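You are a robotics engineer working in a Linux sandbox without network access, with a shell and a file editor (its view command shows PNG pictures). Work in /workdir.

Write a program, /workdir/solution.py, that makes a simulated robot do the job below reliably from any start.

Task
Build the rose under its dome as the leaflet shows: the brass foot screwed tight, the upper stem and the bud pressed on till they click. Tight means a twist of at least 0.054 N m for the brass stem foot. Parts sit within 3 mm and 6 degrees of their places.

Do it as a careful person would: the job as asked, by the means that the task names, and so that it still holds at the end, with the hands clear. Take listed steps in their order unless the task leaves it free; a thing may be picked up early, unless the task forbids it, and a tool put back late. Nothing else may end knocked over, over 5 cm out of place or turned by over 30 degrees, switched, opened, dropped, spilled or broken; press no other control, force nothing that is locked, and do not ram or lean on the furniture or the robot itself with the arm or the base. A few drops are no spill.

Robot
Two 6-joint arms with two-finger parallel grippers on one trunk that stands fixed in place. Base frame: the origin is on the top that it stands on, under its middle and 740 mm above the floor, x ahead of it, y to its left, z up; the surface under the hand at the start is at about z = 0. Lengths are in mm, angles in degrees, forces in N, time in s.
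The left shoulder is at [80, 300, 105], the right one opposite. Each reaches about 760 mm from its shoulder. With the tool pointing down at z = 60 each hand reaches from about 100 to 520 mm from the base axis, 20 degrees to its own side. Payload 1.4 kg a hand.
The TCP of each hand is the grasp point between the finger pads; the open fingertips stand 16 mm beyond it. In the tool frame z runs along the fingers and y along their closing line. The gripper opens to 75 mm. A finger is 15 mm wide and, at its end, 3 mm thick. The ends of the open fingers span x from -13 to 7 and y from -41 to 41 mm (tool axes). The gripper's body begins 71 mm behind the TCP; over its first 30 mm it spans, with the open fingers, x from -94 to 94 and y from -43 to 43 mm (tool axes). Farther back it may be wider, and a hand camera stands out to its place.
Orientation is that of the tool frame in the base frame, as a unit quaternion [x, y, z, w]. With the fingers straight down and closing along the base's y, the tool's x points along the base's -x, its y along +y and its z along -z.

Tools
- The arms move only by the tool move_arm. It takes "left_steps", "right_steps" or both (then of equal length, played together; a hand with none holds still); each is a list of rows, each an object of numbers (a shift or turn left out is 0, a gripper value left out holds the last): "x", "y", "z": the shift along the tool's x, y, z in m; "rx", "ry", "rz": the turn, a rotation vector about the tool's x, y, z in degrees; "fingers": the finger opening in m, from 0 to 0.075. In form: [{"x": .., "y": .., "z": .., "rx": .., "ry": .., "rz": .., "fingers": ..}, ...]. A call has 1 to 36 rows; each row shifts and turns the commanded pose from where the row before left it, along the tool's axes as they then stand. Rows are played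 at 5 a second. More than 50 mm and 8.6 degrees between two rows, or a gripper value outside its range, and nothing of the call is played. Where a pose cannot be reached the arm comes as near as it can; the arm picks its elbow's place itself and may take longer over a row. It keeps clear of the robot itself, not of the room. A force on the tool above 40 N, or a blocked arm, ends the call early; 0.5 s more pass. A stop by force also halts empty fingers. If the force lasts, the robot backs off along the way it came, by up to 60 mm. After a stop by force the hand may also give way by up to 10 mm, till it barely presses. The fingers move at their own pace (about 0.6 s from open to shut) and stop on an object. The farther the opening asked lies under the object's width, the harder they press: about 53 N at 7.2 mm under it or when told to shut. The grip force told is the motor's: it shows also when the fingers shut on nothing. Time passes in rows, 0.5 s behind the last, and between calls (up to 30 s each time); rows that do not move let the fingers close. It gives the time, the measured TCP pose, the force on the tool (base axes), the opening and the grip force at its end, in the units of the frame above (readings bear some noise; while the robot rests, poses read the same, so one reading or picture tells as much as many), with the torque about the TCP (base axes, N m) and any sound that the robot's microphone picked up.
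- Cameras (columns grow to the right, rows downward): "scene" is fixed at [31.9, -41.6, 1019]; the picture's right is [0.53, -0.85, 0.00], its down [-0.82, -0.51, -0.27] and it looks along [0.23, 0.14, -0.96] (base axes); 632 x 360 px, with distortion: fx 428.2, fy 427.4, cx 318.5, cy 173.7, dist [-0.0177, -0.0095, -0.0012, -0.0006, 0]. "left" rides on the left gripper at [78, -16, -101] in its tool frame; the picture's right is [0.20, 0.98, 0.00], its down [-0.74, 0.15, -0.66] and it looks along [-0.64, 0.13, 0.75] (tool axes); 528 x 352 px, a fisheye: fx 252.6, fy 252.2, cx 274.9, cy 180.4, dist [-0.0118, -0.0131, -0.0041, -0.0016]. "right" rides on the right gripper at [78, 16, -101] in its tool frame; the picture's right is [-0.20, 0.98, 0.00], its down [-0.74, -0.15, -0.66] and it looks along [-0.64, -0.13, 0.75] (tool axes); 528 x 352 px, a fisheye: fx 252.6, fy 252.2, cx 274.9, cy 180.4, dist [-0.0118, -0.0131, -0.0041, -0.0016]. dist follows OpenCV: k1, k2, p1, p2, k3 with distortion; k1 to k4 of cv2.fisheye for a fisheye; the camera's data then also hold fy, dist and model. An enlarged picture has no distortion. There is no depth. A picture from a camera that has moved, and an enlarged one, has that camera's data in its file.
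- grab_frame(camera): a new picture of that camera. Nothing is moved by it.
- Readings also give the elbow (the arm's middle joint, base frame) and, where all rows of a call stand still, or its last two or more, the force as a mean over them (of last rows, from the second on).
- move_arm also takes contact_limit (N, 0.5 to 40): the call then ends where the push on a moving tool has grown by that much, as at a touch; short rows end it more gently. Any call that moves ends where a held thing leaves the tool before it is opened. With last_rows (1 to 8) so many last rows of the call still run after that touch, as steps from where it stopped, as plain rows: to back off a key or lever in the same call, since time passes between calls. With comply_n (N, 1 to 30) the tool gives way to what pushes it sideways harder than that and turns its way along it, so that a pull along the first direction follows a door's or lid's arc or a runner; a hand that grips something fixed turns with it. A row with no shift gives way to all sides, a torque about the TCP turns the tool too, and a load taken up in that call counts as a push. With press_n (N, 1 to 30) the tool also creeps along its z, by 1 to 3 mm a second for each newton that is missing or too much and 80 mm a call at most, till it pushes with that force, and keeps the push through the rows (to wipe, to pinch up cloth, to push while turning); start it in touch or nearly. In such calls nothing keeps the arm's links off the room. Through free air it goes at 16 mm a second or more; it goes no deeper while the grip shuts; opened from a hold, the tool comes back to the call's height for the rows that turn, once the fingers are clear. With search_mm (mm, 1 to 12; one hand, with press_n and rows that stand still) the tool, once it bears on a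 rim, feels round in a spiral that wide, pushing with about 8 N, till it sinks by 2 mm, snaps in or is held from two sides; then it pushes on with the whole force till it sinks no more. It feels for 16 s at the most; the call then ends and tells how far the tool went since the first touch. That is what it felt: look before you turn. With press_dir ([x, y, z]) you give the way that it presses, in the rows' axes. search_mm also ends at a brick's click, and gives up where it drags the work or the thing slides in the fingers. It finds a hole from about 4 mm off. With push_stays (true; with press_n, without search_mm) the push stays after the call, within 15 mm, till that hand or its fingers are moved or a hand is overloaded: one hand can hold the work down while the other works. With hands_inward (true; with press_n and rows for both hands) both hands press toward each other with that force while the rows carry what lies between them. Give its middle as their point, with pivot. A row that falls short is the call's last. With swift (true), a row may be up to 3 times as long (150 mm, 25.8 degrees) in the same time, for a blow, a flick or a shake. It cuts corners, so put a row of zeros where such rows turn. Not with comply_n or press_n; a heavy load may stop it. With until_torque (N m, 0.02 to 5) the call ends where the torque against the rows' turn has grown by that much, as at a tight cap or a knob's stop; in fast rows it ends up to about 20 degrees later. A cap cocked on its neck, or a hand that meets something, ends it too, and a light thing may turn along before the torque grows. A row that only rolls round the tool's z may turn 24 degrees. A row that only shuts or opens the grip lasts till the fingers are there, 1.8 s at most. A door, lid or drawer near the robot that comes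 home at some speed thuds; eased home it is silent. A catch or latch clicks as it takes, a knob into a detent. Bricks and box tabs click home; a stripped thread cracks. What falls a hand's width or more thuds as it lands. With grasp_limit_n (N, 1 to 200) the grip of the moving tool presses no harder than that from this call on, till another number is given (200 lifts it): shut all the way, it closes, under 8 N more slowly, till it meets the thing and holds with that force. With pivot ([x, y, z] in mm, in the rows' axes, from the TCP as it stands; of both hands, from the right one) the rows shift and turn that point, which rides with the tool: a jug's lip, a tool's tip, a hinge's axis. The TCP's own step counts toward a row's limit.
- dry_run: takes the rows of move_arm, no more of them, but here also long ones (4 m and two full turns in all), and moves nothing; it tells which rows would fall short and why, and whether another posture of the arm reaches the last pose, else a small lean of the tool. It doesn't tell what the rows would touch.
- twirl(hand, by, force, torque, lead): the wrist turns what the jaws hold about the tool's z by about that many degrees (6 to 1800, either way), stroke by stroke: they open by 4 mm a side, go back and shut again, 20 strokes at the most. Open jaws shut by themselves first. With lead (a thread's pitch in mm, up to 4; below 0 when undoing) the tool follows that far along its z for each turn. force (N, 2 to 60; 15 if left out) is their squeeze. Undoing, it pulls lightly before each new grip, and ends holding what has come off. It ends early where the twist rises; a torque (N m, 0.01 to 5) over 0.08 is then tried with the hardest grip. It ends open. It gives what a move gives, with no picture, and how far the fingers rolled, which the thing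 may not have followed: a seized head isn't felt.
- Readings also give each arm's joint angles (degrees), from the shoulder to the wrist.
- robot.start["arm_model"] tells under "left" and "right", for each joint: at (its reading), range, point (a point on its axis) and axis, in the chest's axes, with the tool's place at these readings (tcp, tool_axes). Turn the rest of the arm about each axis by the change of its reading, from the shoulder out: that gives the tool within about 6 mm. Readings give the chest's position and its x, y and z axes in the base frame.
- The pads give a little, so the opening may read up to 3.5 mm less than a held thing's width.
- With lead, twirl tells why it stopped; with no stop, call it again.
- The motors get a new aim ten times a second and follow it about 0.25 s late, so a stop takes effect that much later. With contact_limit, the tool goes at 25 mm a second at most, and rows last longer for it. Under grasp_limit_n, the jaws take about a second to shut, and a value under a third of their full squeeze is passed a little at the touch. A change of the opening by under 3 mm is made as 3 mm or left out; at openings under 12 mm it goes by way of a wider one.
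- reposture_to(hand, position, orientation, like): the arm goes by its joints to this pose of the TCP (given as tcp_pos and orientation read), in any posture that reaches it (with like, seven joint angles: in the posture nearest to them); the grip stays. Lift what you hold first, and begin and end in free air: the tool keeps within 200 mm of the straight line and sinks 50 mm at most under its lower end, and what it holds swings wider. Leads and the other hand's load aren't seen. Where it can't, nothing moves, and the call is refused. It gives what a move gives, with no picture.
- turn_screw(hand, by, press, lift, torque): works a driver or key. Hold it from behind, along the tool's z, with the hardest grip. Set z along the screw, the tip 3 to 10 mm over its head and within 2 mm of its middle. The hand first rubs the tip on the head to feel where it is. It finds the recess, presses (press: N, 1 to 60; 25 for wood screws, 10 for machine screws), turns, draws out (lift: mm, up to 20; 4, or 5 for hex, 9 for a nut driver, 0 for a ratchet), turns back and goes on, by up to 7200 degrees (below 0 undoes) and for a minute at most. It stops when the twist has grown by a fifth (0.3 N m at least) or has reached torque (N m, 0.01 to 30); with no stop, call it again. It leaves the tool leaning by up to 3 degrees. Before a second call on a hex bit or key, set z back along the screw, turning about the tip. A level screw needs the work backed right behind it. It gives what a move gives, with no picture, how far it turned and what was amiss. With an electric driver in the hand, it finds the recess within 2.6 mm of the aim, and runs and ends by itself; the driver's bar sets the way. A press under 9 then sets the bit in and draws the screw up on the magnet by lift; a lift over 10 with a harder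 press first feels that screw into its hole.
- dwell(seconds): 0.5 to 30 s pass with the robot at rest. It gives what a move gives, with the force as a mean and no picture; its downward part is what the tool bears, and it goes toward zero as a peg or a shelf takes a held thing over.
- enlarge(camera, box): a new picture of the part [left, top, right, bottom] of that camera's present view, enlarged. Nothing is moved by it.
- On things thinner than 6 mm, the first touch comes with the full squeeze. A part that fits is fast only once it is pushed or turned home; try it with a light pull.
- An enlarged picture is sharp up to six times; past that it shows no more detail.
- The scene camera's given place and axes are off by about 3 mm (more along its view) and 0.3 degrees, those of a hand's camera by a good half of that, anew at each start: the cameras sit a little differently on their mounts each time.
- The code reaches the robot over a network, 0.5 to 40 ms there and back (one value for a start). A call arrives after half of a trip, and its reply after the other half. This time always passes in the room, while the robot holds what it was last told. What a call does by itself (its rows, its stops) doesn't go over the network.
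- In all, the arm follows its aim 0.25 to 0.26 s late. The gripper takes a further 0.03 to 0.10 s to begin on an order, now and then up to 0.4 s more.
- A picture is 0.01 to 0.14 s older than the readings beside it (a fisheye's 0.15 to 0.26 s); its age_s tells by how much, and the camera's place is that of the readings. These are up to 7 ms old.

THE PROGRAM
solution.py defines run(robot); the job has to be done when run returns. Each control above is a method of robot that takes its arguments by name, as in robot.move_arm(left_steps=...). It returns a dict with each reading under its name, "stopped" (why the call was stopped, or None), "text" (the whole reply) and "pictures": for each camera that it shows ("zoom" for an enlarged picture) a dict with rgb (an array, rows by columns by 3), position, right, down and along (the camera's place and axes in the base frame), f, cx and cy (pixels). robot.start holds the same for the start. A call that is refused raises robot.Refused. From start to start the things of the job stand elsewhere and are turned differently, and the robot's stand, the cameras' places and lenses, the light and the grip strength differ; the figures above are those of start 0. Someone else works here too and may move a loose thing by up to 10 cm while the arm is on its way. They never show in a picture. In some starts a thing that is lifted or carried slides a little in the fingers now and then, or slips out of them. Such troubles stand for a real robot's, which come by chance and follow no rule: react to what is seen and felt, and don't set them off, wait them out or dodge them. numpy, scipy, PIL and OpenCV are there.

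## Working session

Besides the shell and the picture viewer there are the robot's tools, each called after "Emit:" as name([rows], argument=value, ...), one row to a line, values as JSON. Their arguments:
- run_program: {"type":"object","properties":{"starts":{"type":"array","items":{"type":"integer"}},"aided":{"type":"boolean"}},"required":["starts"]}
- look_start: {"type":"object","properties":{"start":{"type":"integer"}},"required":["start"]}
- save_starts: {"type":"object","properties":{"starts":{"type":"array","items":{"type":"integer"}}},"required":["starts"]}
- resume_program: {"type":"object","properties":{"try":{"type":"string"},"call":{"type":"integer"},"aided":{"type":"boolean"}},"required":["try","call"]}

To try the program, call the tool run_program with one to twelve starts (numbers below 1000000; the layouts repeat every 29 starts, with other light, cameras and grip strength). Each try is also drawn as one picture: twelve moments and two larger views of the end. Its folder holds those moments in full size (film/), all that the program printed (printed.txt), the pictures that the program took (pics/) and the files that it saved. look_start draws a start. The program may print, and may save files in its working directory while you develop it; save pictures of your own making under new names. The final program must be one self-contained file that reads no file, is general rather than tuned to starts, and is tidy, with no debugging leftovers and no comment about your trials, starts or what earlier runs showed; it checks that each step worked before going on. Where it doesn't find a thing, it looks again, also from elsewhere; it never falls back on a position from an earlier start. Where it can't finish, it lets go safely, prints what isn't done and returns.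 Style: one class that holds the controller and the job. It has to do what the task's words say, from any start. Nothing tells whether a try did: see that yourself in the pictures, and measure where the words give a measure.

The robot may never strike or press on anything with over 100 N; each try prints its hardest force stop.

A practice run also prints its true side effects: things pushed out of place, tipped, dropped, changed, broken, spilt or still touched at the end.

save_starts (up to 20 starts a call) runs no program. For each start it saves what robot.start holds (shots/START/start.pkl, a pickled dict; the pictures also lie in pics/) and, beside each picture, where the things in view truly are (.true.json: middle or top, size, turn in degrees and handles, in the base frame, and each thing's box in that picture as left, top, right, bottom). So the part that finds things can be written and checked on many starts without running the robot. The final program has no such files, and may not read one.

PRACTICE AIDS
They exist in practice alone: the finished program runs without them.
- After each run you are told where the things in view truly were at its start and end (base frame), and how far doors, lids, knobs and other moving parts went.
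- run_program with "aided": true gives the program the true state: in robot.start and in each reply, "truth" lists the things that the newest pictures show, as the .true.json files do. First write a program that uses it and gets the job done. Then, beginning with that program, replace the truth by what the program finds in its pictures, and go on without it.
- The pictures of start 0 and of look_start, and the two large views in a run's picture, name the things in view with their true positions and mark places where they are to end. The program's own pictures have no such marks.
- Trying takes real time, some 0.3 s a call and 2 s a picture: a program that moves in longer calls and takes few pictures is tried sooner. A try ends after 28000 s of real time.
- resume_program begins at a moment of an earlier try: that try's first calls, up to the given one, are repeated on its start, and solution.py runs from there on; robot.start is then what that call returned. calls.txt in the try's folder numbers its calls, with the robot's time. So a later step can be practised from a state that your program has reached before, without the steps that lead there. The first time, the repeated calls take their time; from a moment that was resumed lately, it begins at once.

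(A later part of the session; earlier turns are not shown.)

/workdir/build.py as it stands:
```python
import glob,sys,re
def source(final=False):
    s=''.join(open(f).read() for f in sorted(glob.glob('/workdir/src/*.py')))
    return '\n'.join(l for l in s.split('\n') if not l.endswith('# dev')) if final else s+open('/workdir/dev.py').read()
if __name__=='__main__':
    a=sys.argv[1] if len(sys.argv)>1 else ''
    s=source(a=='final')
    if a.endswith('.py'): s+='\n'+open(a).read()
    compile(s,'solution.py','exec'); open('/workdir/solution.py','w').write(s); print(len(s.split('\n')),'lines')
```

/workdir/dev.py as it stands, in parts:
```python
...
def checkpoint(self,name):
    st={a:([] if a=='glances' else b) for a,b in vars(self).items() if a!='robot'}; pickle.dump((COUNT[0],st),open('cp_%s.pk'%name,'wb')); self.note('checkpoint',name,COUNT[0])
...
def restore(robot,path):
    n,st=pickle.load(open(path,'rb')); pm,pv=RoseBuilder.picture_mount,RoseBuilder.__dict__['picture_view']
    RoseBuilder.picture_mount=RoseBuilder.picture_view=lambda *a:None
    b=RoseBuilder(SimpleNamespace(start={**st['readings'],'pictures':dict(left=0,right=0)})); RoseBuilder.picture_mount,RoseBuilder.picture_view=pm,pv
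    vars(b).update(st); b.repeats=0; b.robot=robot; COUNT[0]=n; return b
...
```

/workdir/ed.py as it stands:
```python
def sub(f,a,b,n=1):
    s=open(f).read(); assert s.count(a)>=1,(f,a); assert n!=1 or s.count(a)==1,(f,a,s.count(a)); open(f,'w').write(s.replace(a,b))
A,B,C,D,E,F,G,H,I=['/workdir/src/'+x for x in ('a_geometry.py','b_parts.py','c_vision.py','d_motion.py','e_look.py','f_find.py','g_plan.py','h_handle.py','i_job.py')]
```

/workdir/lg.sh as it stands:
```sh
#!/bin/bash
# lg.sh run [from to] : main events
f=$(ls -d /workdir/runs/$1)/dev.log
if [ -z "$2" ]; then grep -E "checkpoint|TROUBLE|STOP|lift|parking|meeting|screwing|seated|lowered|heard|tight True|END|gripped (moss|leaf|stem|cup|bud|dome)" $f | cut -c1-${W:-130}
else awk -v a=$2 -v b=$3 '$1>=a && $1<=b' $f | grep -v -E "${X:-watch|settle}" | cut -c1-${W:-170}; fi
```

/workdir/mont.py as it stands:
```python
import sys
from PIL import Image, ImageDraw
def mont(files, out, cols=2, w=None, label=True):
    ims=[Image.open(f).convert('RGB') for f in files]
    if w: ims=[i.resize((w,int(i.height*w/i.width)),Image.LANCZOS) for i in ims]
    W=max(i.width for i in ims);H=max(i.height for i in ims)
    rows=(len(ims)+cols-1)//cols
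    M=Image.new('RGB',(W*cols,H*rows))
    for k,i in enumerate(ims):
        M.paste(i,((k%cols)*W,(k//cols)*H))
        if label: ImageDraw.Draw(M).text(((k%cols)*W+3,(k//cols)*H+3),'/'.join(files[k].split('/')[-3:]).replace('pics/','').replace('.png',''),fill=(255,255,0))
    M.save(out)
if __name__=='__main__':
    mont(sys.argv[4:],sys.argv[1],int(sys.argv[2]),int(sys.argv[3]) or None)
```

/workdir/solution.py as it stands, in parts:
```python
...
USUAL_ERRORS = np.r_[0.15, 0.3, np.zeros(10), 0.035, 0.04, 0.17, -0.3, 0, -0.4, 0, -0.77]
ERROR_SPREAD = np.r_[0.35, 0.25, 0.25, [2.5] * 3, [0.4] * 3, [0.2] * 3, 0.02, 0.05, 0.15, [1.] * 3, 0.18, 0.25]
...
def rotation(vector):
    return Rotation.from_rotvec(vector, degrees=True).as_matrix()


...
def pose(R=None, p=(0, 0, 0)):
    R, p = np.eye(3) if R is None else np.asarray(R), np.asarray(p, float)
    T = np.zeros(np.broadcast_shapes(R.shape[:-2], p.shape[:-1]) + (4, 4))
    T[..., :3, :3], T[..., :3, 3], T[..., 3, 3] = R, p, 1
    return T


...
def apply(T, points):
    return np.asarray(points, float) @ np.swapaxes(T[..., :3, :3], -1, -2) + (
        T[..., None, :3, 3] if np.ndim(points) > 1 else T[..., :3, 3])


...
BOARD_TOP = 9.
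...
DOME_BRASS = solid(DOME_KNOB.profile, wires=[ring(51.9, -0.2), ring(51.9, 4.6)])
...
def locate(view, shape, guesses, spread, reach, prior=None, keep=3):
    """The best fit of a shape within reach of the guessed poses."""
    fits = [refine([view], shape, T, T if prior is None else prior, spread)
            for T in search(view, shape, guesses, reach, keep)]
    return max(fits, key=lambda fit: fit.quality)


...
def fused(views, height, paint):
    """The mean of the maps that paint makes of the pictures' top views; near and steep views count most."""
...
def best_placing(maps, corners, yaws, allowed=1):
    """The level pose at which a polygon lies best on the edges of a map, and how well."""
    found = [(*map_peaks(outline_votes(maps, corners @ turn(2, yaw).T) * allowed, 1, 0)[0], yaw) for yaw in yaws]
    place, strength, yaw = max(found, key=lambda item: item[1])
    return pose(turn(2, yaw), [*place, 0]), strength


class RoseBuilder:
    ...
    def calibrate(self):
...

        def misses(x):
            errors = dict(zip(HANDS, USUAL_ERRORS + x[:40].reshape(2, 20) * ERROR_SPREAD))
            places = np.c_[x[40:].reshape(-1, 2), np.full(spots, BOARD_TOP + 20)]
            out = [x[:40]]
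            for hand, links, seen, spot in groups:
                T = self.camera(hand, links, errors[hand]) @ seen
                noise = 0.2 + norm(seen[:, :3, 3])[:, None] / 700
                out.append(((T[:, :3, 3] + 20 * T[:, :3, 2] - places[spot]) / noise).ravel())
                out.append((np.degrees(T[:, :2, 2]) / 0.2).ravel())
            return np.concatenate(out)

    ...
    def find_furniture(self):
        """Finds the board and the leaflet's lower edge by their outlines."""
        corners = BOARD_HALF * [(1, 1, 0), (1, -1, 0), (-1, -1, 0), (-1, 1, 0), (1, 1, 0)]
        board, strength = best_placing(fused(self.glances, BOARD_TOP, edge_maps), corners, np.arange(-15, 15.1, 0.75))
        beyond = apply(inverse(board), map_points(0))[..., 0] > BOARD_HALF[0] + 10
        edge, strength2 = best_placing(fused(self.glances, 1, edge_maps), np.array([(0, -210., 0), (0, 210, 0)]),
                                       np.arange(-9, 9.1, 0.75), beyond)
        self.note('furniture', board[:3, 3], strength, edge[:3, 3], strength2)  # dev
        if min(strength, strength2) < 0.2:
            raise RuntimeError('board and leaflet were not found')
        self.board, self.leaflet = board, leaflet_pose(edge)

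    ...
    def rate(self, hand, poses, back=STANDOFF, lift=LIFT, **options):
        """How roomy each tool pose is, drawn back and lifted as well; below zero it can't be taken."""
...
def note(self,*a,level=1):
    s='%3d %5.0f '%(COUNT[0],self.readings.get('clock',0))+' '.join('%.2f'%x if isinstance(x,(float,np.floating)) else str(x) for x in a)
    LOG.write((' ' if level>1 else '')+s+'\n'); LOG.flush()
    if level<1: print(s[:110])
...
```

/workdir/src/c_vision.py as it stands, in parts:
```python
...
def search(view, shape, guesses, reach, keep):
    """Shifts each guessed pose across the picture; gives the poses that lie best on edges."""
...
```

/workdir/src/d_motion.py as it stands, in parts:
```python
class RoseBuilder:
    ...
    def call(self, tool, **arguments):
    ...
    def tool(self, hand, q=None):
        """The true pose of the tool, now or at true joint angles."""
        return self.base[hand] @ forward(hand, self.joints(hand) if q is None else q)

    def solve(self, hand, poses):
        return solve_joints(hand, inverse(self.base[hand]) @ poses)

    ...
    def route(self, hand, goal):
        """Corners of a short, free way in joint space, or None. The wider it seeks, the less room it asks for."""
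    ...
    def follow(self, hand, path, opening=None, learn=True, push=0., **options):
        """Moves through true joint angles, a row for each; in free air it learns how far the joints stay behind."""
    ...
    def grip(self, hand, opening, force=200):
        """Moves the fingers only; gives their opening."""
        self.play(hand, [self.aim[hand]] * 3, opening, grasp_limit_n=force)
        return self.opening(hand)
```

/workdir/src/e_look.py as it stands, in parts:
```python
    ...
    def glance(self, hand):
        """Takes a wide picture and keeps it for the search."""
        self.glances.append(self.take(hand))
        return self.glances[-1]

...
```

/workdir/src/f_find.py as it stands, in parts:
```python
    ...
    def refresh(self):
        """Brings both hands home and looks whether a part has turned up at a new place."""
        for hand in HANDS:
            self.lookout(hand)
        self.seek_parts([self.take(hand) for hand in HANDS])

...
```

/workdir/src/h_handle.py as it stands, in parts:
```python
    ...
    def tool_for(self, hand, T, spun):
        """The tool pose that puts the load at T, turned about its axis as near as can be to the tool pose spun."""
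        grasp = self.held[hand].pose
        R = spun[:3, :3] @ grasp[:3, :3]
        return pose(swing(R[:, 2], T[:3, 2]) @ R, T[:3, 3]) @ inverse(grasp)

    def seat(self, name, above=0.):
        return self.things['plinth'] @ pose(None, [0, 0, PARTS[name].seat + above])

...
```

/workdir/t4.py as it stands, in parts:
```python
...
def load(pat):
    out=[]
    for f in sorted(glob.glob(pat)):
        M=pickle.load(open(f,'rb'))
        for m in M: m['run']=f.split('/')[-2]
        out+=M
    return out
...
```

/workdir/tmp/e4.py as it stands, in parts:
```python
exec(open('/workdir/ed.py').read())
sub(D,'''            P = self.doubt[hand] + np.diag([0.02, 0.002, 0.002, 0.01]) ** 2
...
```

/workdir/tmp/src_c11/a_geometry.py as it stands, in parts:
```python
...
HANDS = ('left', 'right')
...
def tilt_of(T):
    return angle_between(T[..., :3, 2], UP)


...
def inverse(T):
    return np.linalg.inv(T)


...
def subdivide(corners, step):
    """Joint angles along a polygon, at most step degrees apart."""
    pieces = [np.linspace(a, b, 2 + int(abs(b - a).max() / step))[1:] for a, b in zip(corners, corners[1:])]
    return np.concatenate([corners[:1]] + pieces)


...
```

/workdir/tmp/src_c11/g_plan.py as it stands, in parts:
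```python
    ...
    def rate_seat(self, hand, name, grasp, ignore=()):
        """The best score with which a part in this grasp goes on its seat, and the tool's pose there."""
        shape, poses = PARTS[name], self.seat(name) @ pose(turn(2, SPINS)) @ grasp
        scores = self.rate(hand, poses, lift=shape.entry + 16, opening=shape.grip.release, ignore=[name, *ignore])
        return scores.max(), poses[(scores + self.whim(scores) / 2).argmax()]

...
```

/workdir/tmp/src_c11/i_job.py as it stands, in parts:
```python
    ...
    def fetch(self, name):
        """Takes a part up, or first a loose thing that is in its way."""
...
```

View /workdir/runs/057_start18/film.png

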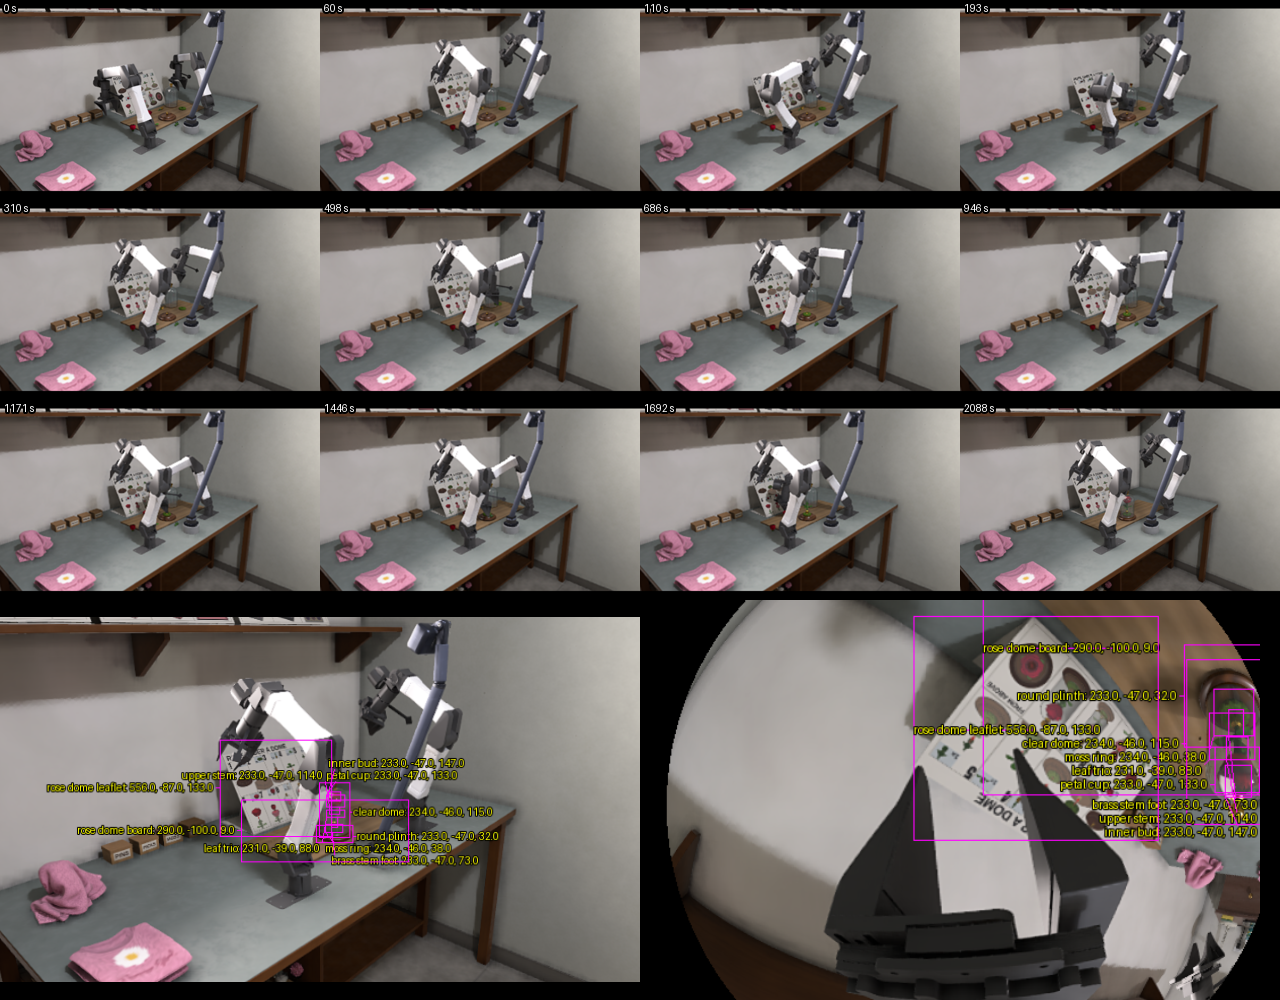

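```bash
cd /workdir && cat > tmp/s2.py <<'EOF'
import glob,re,sys,os
n=0
for f in sorted(glob.glob('/workdir/runs/0[4-9][0-9]*/dev.log')):
    r=f.split('/')[3]
    if r[:3] in('052','054','055','056','050'): continue
    L=[l for l in open(f).read().split('\n') if 'settle' not in l and 'watch' not in l and 'TEXT' not in l]
    n+=1; g=None; last=''
    for l in L:
        w=l.split()
        if len(w)<3: continue
        if w[2]=='gripped': g=(int(w[0]),float(w[1]),w[3])
        if w[2]=='STOP': stop=re.findall(r'row \d+',l)
        if w[2]=='TROUBLE' and re.search('slipped|moved|not where|not seen',l): print(r,w[0],' '.join(w[3:])[:44],'| calls since grip',g and int(w[0])-g[0],'s',g and float(w[1])-g[1],stop if 'slip' in l else '','after',last)
        if w[2] not in('STOP','TROUBLE'): last=' '.join(w[2:4])
print(n)
EOF
python tmp/s2.py | awk '{k=$1" "$3" "$4" "$5" "$6; if(c[k]++<3) print}' | cut -c1-150
```

```text
040_start38 671 the upper stem is not where it was | calls since grip 20 s 44.0  after measure stem
043_start29 1191 the leaf trio is not where it was | calls since grip 34 s 73.0  after measure leaf
043_start36 339 the brass foot has slipped out of the finger | calls since grip 2 s 3.0 ['row 8'] after gripped foot
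043_start36 372 the brass foot has slipped out of the finger | calls since grip 2 s 3.0 ['row 7'] after gripped foot
043_start36 397 the brass foot has slipped out of the finger | calls since grip 2 s 3.0 ['row 7'] after gripped foot
044_start35 92 the dome has been moved | calls since grip None s None  after dome 0.45
045_start32 961 the bud is not where it was | calls since grip 21 s 41.0  after measure bud
045_start34 844 the bud is not where it was | calls since grip 8 s 14.0  after measure bud
045_start37 803 the bud is not where it was | calls since grip 7 s 14.0  after measure bud
048_start33 185 the moss ring has slipped out of the fingers | calls since grip 4 s 12.0 ['row 5'] after DROP moss
048_start33 369 the plinth has been moved | calls since grip 7 s 8.0  after CORRUPT [-37.5
048_start33 736 the plinth has been moved | calls since grip 7 s 9.0  after CORRUPT [-37.5
048_start33 800 the petal cup has slipped out of the fingers | calls since grip 4 s 13.0 ['row 5'] after DROP cup
048_start33 961 the plinth has been moved | calls since grip 5 s 4.0  after CORRUPT [75.
048_start36 203 the plinth is not where it was | calls since grip 10 s 13.0  after base 0.09
048_start36 364 the brass foot has slipped out of the finger | calls since grip 4 s 13.0 ['row 5'] after DROP foot
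048_start36 408 the brass foot has slipped out of the finger | calls since grip 2 s 4.0 ['row 10'] after gripped foot
048_start36 574 the plinth has been moved | calls since grip 47 s 92.0  after screwing right
048_start36 722 the leaf trio has slipped out of the fingers | calls since grip 4 s 12.0 ['row 10'] after DROP leaf
049_start59 505 the leaf trio is not where it was | calls since grip 24 s 47.0  after measure leaf
049_start59 1052 the dome is not where it was | calls since grip 69 s 138.0  after measure dome
049_start59 1061 the dome is not where it was | calls since grip 78 s 146.0  after measure dome
049_start59 1068 the dome is not where it was | calls since grip 85 s 150.0  after measure dome
051_start61 541 the leaf trio has slipped out of the fingers | calls since grip 2 s 4.0 ['row 11'] after gripped leaf
051_start61 891 the dome has slipped out of the fingers | calls since grip 2 s 3.0 ['row 10'] after gripped dome
051_start66 264 the brass foot has slipped out of the finger | calls since grip 7 s 14.0 ['row 9'] after meeting foot
051_start66 845 the petal cup has slipped out of the fingers | calls since grip 7 s 13.0 ['row 13'] after load cup
051_start94 280 the brass foot has slipped out of the finger | calls since grip 2 s 4.0 ['row 10'] after gripped foot
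051_start94 617 the leaf trio has slipped out of the fingers | calls since grip 7 s 13.0 ['row 13'] after load leaf
051_start99 513 the leaf trio is not seen in the hand | calls since grip 4 s 6.0  after load leaf
051_start99 537 the leaf trio has slipped out of the fingers | calls since grip 28 s 49.0 ['row 6'] after offset leaf
051_start99 1048 the leaf trio is not where it was | calls since grip 539 s 1255.0  after measure leaf
051_start99 1455 the leaf trio is not where it was | calls since grip 946 s 2176.0  after measure leaf
053_start126 94 the dome has been moved | calls since grip None s None  after dome 0.52
053_start129 580 the leaf trio has slipped out of the fingers | calls since grip 2 s 3.0 ['row 6'] after gripped leaf
053_start129 632 the leaf trio has slipped out of the fingers | calls since grip 2 s 3.0 ['row 5'] after gripped leaf
053_start129 770 the leaf trio has slipped out of the fingers | calls since grip 2 s 3.0 ['row 5'] after gripped leaf
053_start130 871 the dome has slipped out of the fingers | calls since grip 2 s 3.0 ['row 11'] after gripped dome
057_start16 561 the upper stem is not where it was | calls since grip 45 s 88.0  after measure stem
46
```

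```bash
cd /workdir && grep -h "checkpoint dome\|lift dome" runs/057_start20/dev.log && cat > x26.py <<'EOF'
def run(robot):
    b=restore(robot,'/workdir/runs/057_start20/cp_dome.pk'); b.refresh()
    for share in (0.25,0.45,0.65):
        b.fetch('dome'); hand=next(h for h in HANDS if b.held[h]); spun=b.rate_seat(hand,'dome',inverse(b.held[hand].pose))[1]
        way=subdivide(b.route(hand,b.solve(hand,b.tool_for(hand,b.seat('dome',172),spun))),2); way=way[1:int(share*len(way))+1]
        b.follow(hand,way); print('drop at',(b.tool(hand)@b.held[hand].pose)[:3,3],tilt_of(b.tool(hand)@b.held[hand].pose))
        b.held[hand]=None; b.grip(hand,40); b.call('dwell',seconds=6)
        for h in HANDS: b.glance(h)
        t=b.truth['dome']; print(share,t['centre'],t['tilt'],t['yaw'],'plinth',b.truth['plinth']['centre'],'call',COUNT[0])
        if t['tilt']>10: b.checkpoint('fallen'); break
EOF
python build.py x26.py
```

```text
824  1769 checkpoint dome 824
830  1779 lift dome left tilt 53 score 28.41 direct True
2329 lines
```

Emit:
resume_program(try="057_start20", call=824, aided=true)

```text
start 20: the program ran to its end; ended at 1931 s after 83 calls; force stops 0; side effects: none; picture: runs/058_start20/film.png
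truly, at the start (base frame, mm): round plinth middle [310.0, 50.0, 32.0], turned -90.0 degrees; moss ring middle [278.0, 208.0, 15.0], turned 35.0 degrees; leaf trio middle [463.0, 192.0, 16.0], turned 164.0 degrees; petal cup middle [375.0, 185.0, 23.0], turned -90.0 degrees; clear dome middle [412.0, -85.0, 100.0], turned -90.0 degrees; brass stem foot middle [260.0, -44.0, 16.0], turned -167.0 degrees; upper stem middle [225.0, -44.0, 17.0], turned 172.0 degrees; inner bud middle [264.0, 304.0, 29.0], turned 6.0 degrees; rose dome board middle [340.0, 50.0, 9.0], turned -90.0 degrees; rose dome leaflet middle [622.0, 77.0, 133.0], turned -91.0 degrees; kraft stock box middle [688.0, 404.0, 23.0], turned -88.0 degrees; kraft stock box middle [688.0, 496.0, 23.0], turned -94.0 degrees; kraft stock box middle [688.0, 588.0, 23.0], turned -87.0 degrees
truly, at the end (base frame, mm): round plinth middle [310.0, 50.0, 32.0], turned -92.0 degrees; moss ring middle [311.0, 49.0, 38.0], turned 158.0 degrees; leaf trio middle [306.0, 56.0, 88.0], turned 127.0 degrees; petal cup middle [310.0, 51.0, 133.0], turned -109.0 degrees; clear dome middle [516.0, 2.0, 52.0], turned -177.0 degrees; brass stem foot middle [310.0, 50.0, 73.0], turned -112.0 degrees; upper stem middle [310.0, 50.0, 114.0], turned 96.0 degrees; inner bud middle [310.0, 50.0, 147.0], turned -105.0 degrees; rose dome board middle [340.0, 50.0, 9.0], turned -90.0 degrees; rose dome leaflet middle [641.0, 76.0, 133.0], turned -87.0 degrees
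drop at [424.43 -11.74 105.31] 2.2387816560372857
0.25 [425.0, -11.0, 100.0] 0 -84.0 plinth [310.0, 50.0, 32.0] call 855
drop at [423.39  -6.23 123.49] 2.7618396865055064
0.45 [426.0, -9.0, 100.0] 0 -86.0 plinth [310.0, 50.0, 32.0] call 884
drop at [382.7   14.21 186.53] 1.6861214559147142
0.65 [516.0, 2.0, 52.0] 90 -177.0 plinth [310.0, 50.0, 32.0] call 907
```

```bash
cd /workdir; cat build.py; python build.py final; awk 'length>120{print FILENAME":"FNR": "$0}' src/*.py | grep -v "# dev" | cut -c1-200; python -m pyflakes solution.py 2>/dev/null | head
```

```text
import glob,sys,re
def source(final=False):
    s=''.join(open(f).read() for f in sorted(glob.glob('/workdir/src/*.py')))
    return '\n'.join(l for l in s.split('\n') if not l.endswith('# dev')) if final else s+open('/workdir/dev.py').read()
if __name__=='__main__':
    a=sys.argv[1] if len(sys.argv)>1 else ''
    s=source(a=='final')
    if a.endswith('.py'): s+='\n'+open(a).read()
    compile(s,'solution.py','exec'); open('/workdir/solution.py','w').write(s); print(len(s.split('\n')),'lines')
2203 lines
src/b_parts.py:87:         [(0, GREEN), (10, RED)], regular=30, vague=1.5, title='bud', hull=[(7, 0, 11), (19, 11, 41)], seat=117.5, entry=9,
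src/c_vision.py:310:         fit = locate(view, DOME_BRASS, T @ centre @ pose(rotation(leans)) @ inverse(centre), spread, reach + 6, prior, 4)
src/e_look.py:173:         self.errors, self.misfit = dict(zip(HANDS, USUAL_ERRORS + found.x[:40].reshape(2, 20) * ERROR_SPREAD)), found.cost
src/e_look.py:241:             A[:3, 3:] = np.radians(np.cross(A[3:, 3:].T, apply(tool @ load.taken, middle) - apply(tool @ load.taken, gripped))).T
src/g_plan.py:117:         score = np.fmin(np.minimum(score[few], self.rate(taker, taking[few], 70, 10, opening=grip.opening) - 6), gap - 10)
```

```bash
cd /workdir && cat > tmp/e5.py <<'EOF'
exec(open('/workdir/ed.py').read())
sub(B,'''title='bud', hull=[(7, 0, 11), (19, 11, 41)], seat=117.5, entry=9,
        stop=2, weight=0.15,''','''title='bud', hull=[(7, 0, 11), (19, 11, 41)], seat=117.5,
        entry=9, stop=2, weight=0.15,''')
sub(C,'''        fit = locate(view, DOME_BRASS, T @ centre @ pose(rotation(leans)) @ inverse(centre), spread, reach + 6, prior, 4)
''','''        guesses = T @ centre @ pose(rotation(leans)) @ inverse(centre)
        fit = locate(view, DOME_BRASS, guesses, spread, reach + 6, prior, 4)
''')
sub(E,'''        self.errors, self.misfit = dict(zip(HANDS, USUAL_ERRORS + found.x[:40].reshape(2, 20) * ERROR_SPREAD)), found.cost
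''','''        self.errors, self.misfit = errors_of(found.x), found.cost
''')
sub(E,'''        def misses(x):
            errors = dict(zip(HANDS, USUAL_ERRORS + x[:40].reshape(2, 20) * ERROR_SPREAD))
            places = np.c_[x[40:].reshape(-1, 2), np.full(spots, BOARD_TOP + 20)]
''','''        def errors_of(x):
            return dict(zip(HANDS, USUAL_ERRORS + x[:40].reshape(2, 20) * ERROR_SPREAD))

        def misses(x):
            errors, places = errors_of(x), np.c_[x[40:].reshape(-1, 2), np.full(spots, BOARD_TOP + 20)]
''')
sub(E,'''            A[:3, 3:] = np.radians(np.cross(A[3:, 3:].T, apply(tool @ load.taken, middle) - apply(tool @ load.taken, gripped))).T
''','''            lever = (tool @ load.taken)[:3, :3] @ (middle - gripped)
            A[:3, 3:] = np.radians(np.cross(A[3:, 3:].T, lever)).T
''')
sub(G,'''        score = np.fmin(np.minimum(score[few], self.rate(taker, taking[few], 70, 10, opening=grip.opening) - 6), gap - 10)
''','''        score = np.minimum(score[few], self.rate(taker, taking[few], 70, 10, opening=grip.opening) - 6)
        score = np.fmin(score, gap - 10)
''')
sub(F,'''        board, strength = best_placing(fused(self.glances, BOARD_TOP, edge_maps), corners, np.arange(-15, 15.1, 0.75))
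''','''        board, board_fit = best_placing(fused(self.glances, BOARD_TOP, edge_maps), corners, np.arange(-15, 15.1, 0.75))
''')
sub(F,'''        edge, strength2 = best_placing(fused(self.glances, 1, edge_maps), np.array([(0, -210., 0), (0, 210, 0)]),
                                       np.arange(-9, 9.1, 0.75), beyond)
        self.note('furniture', board[:3, 3], strength, edge[:3, 3], strength2)  # dev
        if min(strength, strength2) < 0.2:''','''        edge, edge_fit = best_placing(fused(self.glances, 1, edge_maps), np.array([(0, -210., 0), (0, 210, 0)]),
                                      np.arange(-9, 9.1, 0.75), beyond)
        self.note('furniture', board[:3, 3], board_fit, edge[:3, 3], edge_fit)  # dev
        if min(board_fit, edge_fit) < 0.2:''')
EOF
python tmp/e5.py && python build.py final && awk 'length>120' solution.py | wc -l; grep -h furniture runs/05[37]*/dev.log | cut -c1-90; python build.py; rm -rf tmp/src_c12; cp -r src tmp/src_c12
```

```text
2208 lines
0
 59   158 furniture [340.  48.   0.] 0.53 [514.  56.   0.] 0.52
 58   153 furniture [324.  52.   0.] 0.58 [500.  10.   0.] 0.55
 57   151 furniture [334.   6.   0.] 0.48 [526.   0.   0.] 0.62
 60   160 furniture [ 332. -142.    0.] 0.53 [ 534. -136.    0.] 0.56
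 63   173 furniture [288.  50.   0.] 0.52 [476.  54.   0.] 0.67
 63   170 furniture [306. -42.   0.] 0.50 [496. -16.   0.] 0.67
 59   158 furniture [ 332. -140.    0.] 0.51 [ 534. -136.    0.] 0.70
 56   144 furniture [344. -42.   0.] 0.58 [530. -64.   0.] 0.59
 62   167 furniture [300.   8.   0.] 0.56 [466.  52.   0.] 0.64
 61   162 furniture [ 290. -102.    0.] 0.51 [462. -90.   0.] 0.66
 63   170 furniture [336. -58.   0.] 0.55 [520.  14.   0.] 0.69
 61   162 furniture [338.  50.   0.] 0.56 [528.  78.   0.] 0.60
2323 lines
```

Emit:
run_program(starts=[21,22,23,24,146,157])

```text
start 21: the program ran to its end; ended at 2048 s after 981 calls; force stops 0; side effects: none; picture: runs/059_start21/film.png
truly, at the start (base frame, mm): round plinth middle [311.0, -51.0, 32.0], turned -89.0 degrees; moss ring middle [376.0, -193.0, 15.0], turned -64.0 degrees; leaf trio middle [385.0, 318.0, 7.0], turned 62.0 degrees; petal cup middle [361.0, 104.0, 23.0], turned -110.0 degrees; clear dome middle [266.0, -179.0, 100.0], turned 4.0 degrees; brass stem foot middle [411.0, 9.0, 16.0], turned 143.0 degrees; upper stem middle [342.0, -348.0, 18.0], turned -175.0 degrees; inner bud middle [320.0, 195.0, 29.0], turned 37.0 degrees; rose dome board middle [341.0, -51.0, 9.0], turned -89.0 degrees; rose dome leaflet middle [622.0, -106.0, 133.0], turned -90.0 degrees; kraft stock box middle [688.0, 304.0, 23.0], turned -88.0 degrees; kraft stock box middle [688.0, 396.0, 23.0], turned -94.0 degrees; kraft stock box middle [688.0, 488.0, 23.0], turned -87.0 degrees
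truly, at the end (base frame, mm): round plinth middle [309.0, -50.0, 32.0], turned -89.0 degrees; moss ring middle [310.0, -51.0, 38.0], turned 148.0 degrees; leaf trio middle [317.0, -50.0, 88.0], turned 3.0 degrees; petal cup middle [310.0, -51.0, 133.0], turned -127.0 degrees; clear dome middle [310.0, -51.0, 115.0], turned 61.0 degrees; brass stem foot middle [309.0, -50.0, 73.0], turned -148.0 degrees; upper stem middle [309.0, -50.0, 114.0], turned -167.0 degrees; inner bud middle [309.0, -50.0, 147.0], turned -5.0 degrees; rose dome board middle [341.0, -51.0, 9.0], turned -89.0 degrees
258   600 TROUBLE the brass foot has slipped out of the fingers
981  2048 END ['moss', 'foot', 'leaf', 'stem', 'cup', 'bud', 'dome']

start 22: the program ran to its end; ended at 2050 s after 983 calls; force stops 0; side effects: none; picture: runs/059_start22/film.png
truly, at the start (base frame, mm): round plinth middle [308.0, 77.0, 32.0], turned -87.0 degrees; moss ring middle [295.0, 206.0, 15.0], turned -23.0 degrees; leaf trio middle [301.0, 429.0, 7.0], turned 92.0 degrees; petal cup middle [392.0, 198.0, 23.0], turned -36.0 degrees; clear dome middle [416.0, -52.0, 100.0], turned -87.0 degrees; brass stem foot middle [303.0, -83.0, 16.0], turned -162.0 degrees; upper stem middle [196.0, -111.0, 10.0], turned -139.0 degrees; inner bud middle [371.0, 296.0, 29.0], turned -160.0 degrees; rose dome board middle [338.0, 79.0, 9.0], turned -87.0 degrees; kraft stock box middle [688.0, 404.0, 23.0], turned -88.0 degrees; rose dome leaflet middle [610.0, 14.0, 133.0], turned -90.0 degrees; kraft stock box middle [688.0, 588.0, 23.0], turned -87.0 degrees
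truly, at the end (base frame, mm): round plinth middle [307.0, 77.0, 32.0], turned -88.0 degrees; moss ring middle [306.0, 77.0, 38.0], turned -42.0 degrees; leaf trio middle [313.0, 80.0, 88.0], turned 23.0 degrees; petal cup middle [306.0, 77.0, 133.0], turned -48.0 degrees; clear dome middle [306.0, 76.0, 115.0], turned -93.0 degrees; brass stem foot middle [307.0, 77.0, 73.0], turned 136.0 degrees; upper stem middle [307.0, 77.0, 114.0], turned -43.0 degrees; inner bud middle [307.0, 77.0, 147.0], turned 158.0 degrees; rose dome board middle [338.0, 79.0, 9.0], turned -87.0 degrees
886  1867 TROUBLE the dome has slipped out of the fingers
983  2050 END ['moss', 'foot', 'leaf', 'stem', 'cup', 'bud', 'dome']

start 23: the program ran to its end; ended at 2133 s after 976 calls; force stops 0; side effects: none; picture: runs/059_start23/film.png
truly, at the start (base frame, mm): round plinth middle [294.0, -37.0, 32.0], turned -92.0 degrees; moss ring middle [286.0, 98.0, 15.0], turned 113.0 degrees; leaf trio middle [258.0, 271.0, 16.0], turned 83.0 degrees; petal cup middle [364.0, 95.0, 23.0], turned -92.0 degrees; clear dome middle [391.0, -176.0, 100.0], turned -92.0 degrees; brass stem foot middle [384.0, 7.0, 16.0], turned 163.0 degrees; upper stem middle [364.0, -300.0, 18.0], turned -40.0 degrees; inner bud middle [320.0, 173.0, 29.0], turned -69.0 degrees; rose dome board middle [324.0, -38.0, 9.0], turned -92.0 degrees; kraft stock box middle [688.0, 304.0, 23.0], turned -88.0 degrees; kraft stock box middle [688.0, 396.0, 23.0], turned -94.0 degrees; rose dome leaflet middle [605.0, 34.0, 133.0], turned -89.0 degrees; kraft stock box middle [688.0, 488.0, 23.0], turned -87.0 degrees
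truly, at the end (base frame, mm): round plinth middle [296.0, -37.0, 32.0], turned -94.0 degrees; moss ring middle [295.0, -37.0, 38.0], turned -82.0 degrees; leaf trio middle [304.0, -35.0, 88.0], turned 12.0 degrees; petal cup middle [296.0, -37.0, 133.0], turned -76.0 degrees; clear dome middle [296.0, -37.0, 115.0], turned -57.0 degrees; brass stem foot middle [296.0, -37.0, 73.0], turned -72.0 degrees; upper stem middle [296.0, -37.0, 114.0], turned -123.0 degrees; inner bud middle [296.0, -37.0, 147.0], turned -69.0 degrees
313   741 TROUBLE the brass foot has slipped out of the fingers
976  2133 END ['moss', 'foot', 'leaf', 'stem', 'cup', 'bud', 'dome']

start 24: the program ran to its end; ended at 1811 s after 854 calls; force stops 0; side effects: none; picture: runs/059_start24/film.png
truly, at the start (base frame, mm): round plinth middle [319.0, -33.0, 32.0], turned 9.0 degrees; moss ring middle [273.0, 85.0, 15.0], turned -87.0 degrees; leaf trio middle [362.0, 182.0, 16.0], turned 34.0 degrees; petal cup middle [383.0, 89.0, 23.0], turned -87.0 degrees; clear dome middle [395.0, -195.0, 100.0], turned 28.0 degrees; brass stem foot middle [280.0, -185.0, 37.0], turned -87.0 degrees; upper stem middle [187.0, -60.0, 8.0], turned 168.0 degrees; inner bud middle [455.0, 70.0, 29.0], turned 14.0 degrees; rose dome board middle [354.0, -47.0, 9.0], turned -87.0 degrees; kraft stock box middle [688.0, 304.0, 23.0], turned -88.0 degrees; kraft stock box middle [688.0, 396.0, 23.0], turned -94.0 degrees; rose dome leaflet middle [620.0, -50.0, 133.0], turned -90.0 degrees; kraft stock box middle [688.0, 488.0, 23.0], turned -87.0 degrees; wreath board middle [475.0, 495.0, -250.0], turned -90.0 degrees
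truly, at the end (base frame, mm): round plinth middle [320.0, -32.0, 32.0], turned 8.0 degrees; moss ring middle [319.0, -32.0, 38.0], turned 43.0 degrees; leaf trio middle [328.0, -30.0, 88.0], turned 15.0 degrees; petal cup middle [321.0, -32.0, 133.0], turned -66.0 degrees; clear dome middle [321.0, -32.0, 115.0], turned 60.0 degrees; brass stem foot middle [320.0, -32.0, 73.0], turned -152.0 degrees; upper stem middle [320.0, -32.0, 114.0], turned -147.0 degrees; inner bud middle [320.0, -32.0, 147.0], turned -7.0 degrees; rose dome board middle [354.0, -47.0, 9.0], turned -87.0 degrees
854  1811 END ['moss', 'foot', 'leaf', 'stem', 'cup', 'bud', 'dome']

start 146: the program ran to its end; ended at 2168 s after 1008 calls; force stops 0; side effects: none; picture: runs/059_start146/film.png
truly, at the start (base frame, mm): round plinth middle [310.0, -64.0, 32.0], turned -93.0 degrees; moss ring middle [302.0, 46.0, 15.0], turned 77.0 degrees; leaf trio middle [275.0, 237.0, 16.0], turned 135.0 degrees; petal cup middle [403.0, 82.0, 23.0], turned 143.0 degrees; clear dome middle [405.0, -204.0, 100.0], turned -93.0 degrees; brass stem foot middle [268.0, -148.0, 16.0], turned 163.0 degrees; upper stem middle [171.0, -264.0, 8.0], turned -102.0 degrees; inner bud middle [377.0, 316.0, 20.0], turned -95.0 degrees; rose dome board middle [340.0, -66.0, 9.0], turned -93.0 degrees; kraft stock box middle [688.0, 304.0, 23.0], turned -88.0 degrees; kraft stock box middle [688.0, 396.0, 23.0], turned -94.0 degrees; rose dome leaflet middle [610.0, 3.0, 133.0], turned -89.0 degrees; kraft stock box middle [688.0, 488.0, 23.0], turned -87.0 degrees; wreath board middle [475.0, 495.0, -250.0], turned -90.0 degrees
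truly, at the end (base frame, mm): round plinth middle [312.0, -62.0, 32.0], turned -94.0 degrees; moss ring middle [312.0, -63.0, 38.0], turned 133.0 degrees; leaf trio middle [307.0, -56.0, 88.0], turned 123.0 degrees; petal cup middle [312.0, -62.0, 133.0], turned 122.0 degrees; clear dome middle [312.0, -61.0, 115.0], turned -72.0 degrees; brass stem foot middle [312.0, -62.0, 73.0], turned -29.0 degrees; upper stem middle [312.0, -62.0, 114.0], turned 179.0 degrees; inner bud middle [312.0, -62.0, 147.0], turned -160.0 degrees; rose dome board middle [340.0, -66.0, 9.0], turned -93.0 degrees
1008  2168 END ['moss', 'foot', 'leaf', 'stem', 'cup', 'bud', 'dome']

start 157: the program ran to its end; ended at 2280 s after 1067 calls; force stops 0; side effects: none; picture: runs/059_start157/film.png
truly, at the start (base frame, mm): round plinth middle [305.0, -32.0, 32.0], turned -91.0 degrees; moss ring middle [262.0, 103.0, 15.0], turned -91.0 degrees; leaf trio middle [314.0, 212.0, 16.0], turned -148.0 degrees; petal cup middle [372.0, 102.0, 23.0], turned -91.0 degrees; clear dome middle [405.0, -169.0, 100.0], turned -91.0 degrees; brass stem foot middle [417.0, -76.0, 16.0], turned -16.0 degrees; upper stem middle [186.0, -215.0, 11.0], turned 109.0 degrees; inner bud middle [409.0, 340.0, 20.0], turned 13.0 degrees; rose dome board middle [335.0, -33.0, 9.0], turned -91.0 degrees; kraft stock box middle [688.0, 304.0, 23.0], turned -88.0 degrees; rose dome leaflet middle [613.0, -51.0, 133.0], turned -94.0 degrees; kraft stock box middle [688.0, 396.0, 23.0], turned -94.0 degrees
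truly, at the end (base frame, mm): round plinth middle [305.0, -31.0, 32.0], turned -92.0 degrees; moss ring middle [305.0, -31.0, 38.0], turned -134.0 degrees; leaf trio middle [299.0, -28.0, 88.0], turned 151.0 degrees; petal cup middle [306.0, -32.0, 133.0], turned -111.0 degrees; clear dome middle [305.0, -32.0, 115.0], turned -58.0 degrees; brass stem foot middle [305.0, -31.0, 73.0], turned -56.0 degrees; upper stem middle [305.0, -31.0, 114.0], turned -23.0 degrees; inner bud middle [305.0, -31.0, 147.0], turned -83.0 degrees
1067  2280 END ['moss', 'foot', 'leaf', 'stem', 'cup', 'bud', 'dome']
```

```bash
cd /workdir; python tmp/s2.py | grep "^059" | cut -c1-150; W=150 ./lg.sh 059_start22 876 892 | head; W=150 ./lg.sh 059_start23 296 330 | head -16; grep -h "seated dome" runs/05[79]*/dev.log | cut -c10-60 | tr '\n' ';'
```

```text
059_start21 258 the brass foot has slipped out of the finger | calls since grip 3 s 5.0 ['row 13'] after gripped foot
059_start22 886 the dome has slipped out of the fingers | calls since grip 6 s 9.0 ['row 8'] after load dome
059_start23 313 the brass foot has slipped out of the finger | calls since grip 24 s 49.0 ['row 15'] after parking foot
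880  1858 gripped dome left 22.90 miss [0.32 0.24 0.48]
882  1862 load dome left q 0.62 like 0.00 shown 0.62 [411.6  -46.32  44.22] tilt 2.15 shift [ 0.5  -0.44  0.23] turn 0.22
884  1866 STOP left stopped in row 8 (left hand): the held thing left the tool; the commanded pose is now the measured one [47.58 11.57 66.87 45.47 99
886  1867 TROUBLE the dome has slipped out of the fingers
890  1870 dome 0.49 dome left q 0.68 like 0.00 shown 0.38 [407.83 -50.3    8.99] tilt 1.01 shift [-4.17  1.7  -0.01] turn 1.01
299   716 parking foot [242.98 141.32   9.  ] 92.12
311   740 STOP left stopped in row 15 (left hand): the held thing left the tool; the commanded pose is now the measured one [ 45.42  -0.32 112.3   65.
313   741 TROUBLE the brass foot has slipped out of the fingers
329   771 plinth votes foot 0.00 [ 224.63 -105.94   23.49]
 seated dome [0.37 1.33 1.34] 0.07;3 seated dome [0.02 1.84 1.27] 0.31; seated dome [-0.33  0.19  1.1 ] 0.13;0 seated dome [-0.91 -1.15  1.26] 0.12; seated dome [ 0.39 -0.5   0.54] 0.25; seated dome [ 0.1  -0.56  0.65] 0.07; seated dome [1.11 1.65 1.07] 0.17; seated dome [-0.08  1.77  0.6 ] 0.46; seated dome [-1.3   0.73  0.77] 0.16; seated dome [-1.32  0.95  0.81] 0.31; seated dome [-0.72 -1.33  0.72] 0.27; seated dome [-0.65 -1.1   0.2 ] 0.35; seated dome [ 1.32 -1.92 -2.03] 0.73; seated dome [-0.14  1.18  1.05] 0.16;0 seated dome [ 0.05 -0.02  0.78] 0.01;8 seated dome [-0.39  0.24  1.02] 0.27; seated dome [0.94 0.76 1.18] 0.25; seated dome [0.51 0.58 0.72] 0.28; seated dome [-0.05 -0.75  0.34] 0.19; seated dome [-0.61 -0.86  1.11] 0.06; seated dome [0.09 0.83 0.99] 0.25; seated dome [-0.17  1.35  1.14] 0.18; seated dome [0.22 0.51 1.28] 0.03; seated dome [-0.49  0.8   1.09] 0.29;
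```

```bash
cd /workdir && ls runs/058_start20/pics | tail -6; python mont.py tmp/m1.png 2 780 $(ls runs/058_start20/pics/*left.png | tail -1) $(ls runs/058_start20/pics/*right.png | tail -1) $(ls runs/058_start20/film/*.png | tail -1)
```

```text
965_zoom.json
965_zoom.png
970_left.json
970_left.png
971_right.json
971_right.png
```

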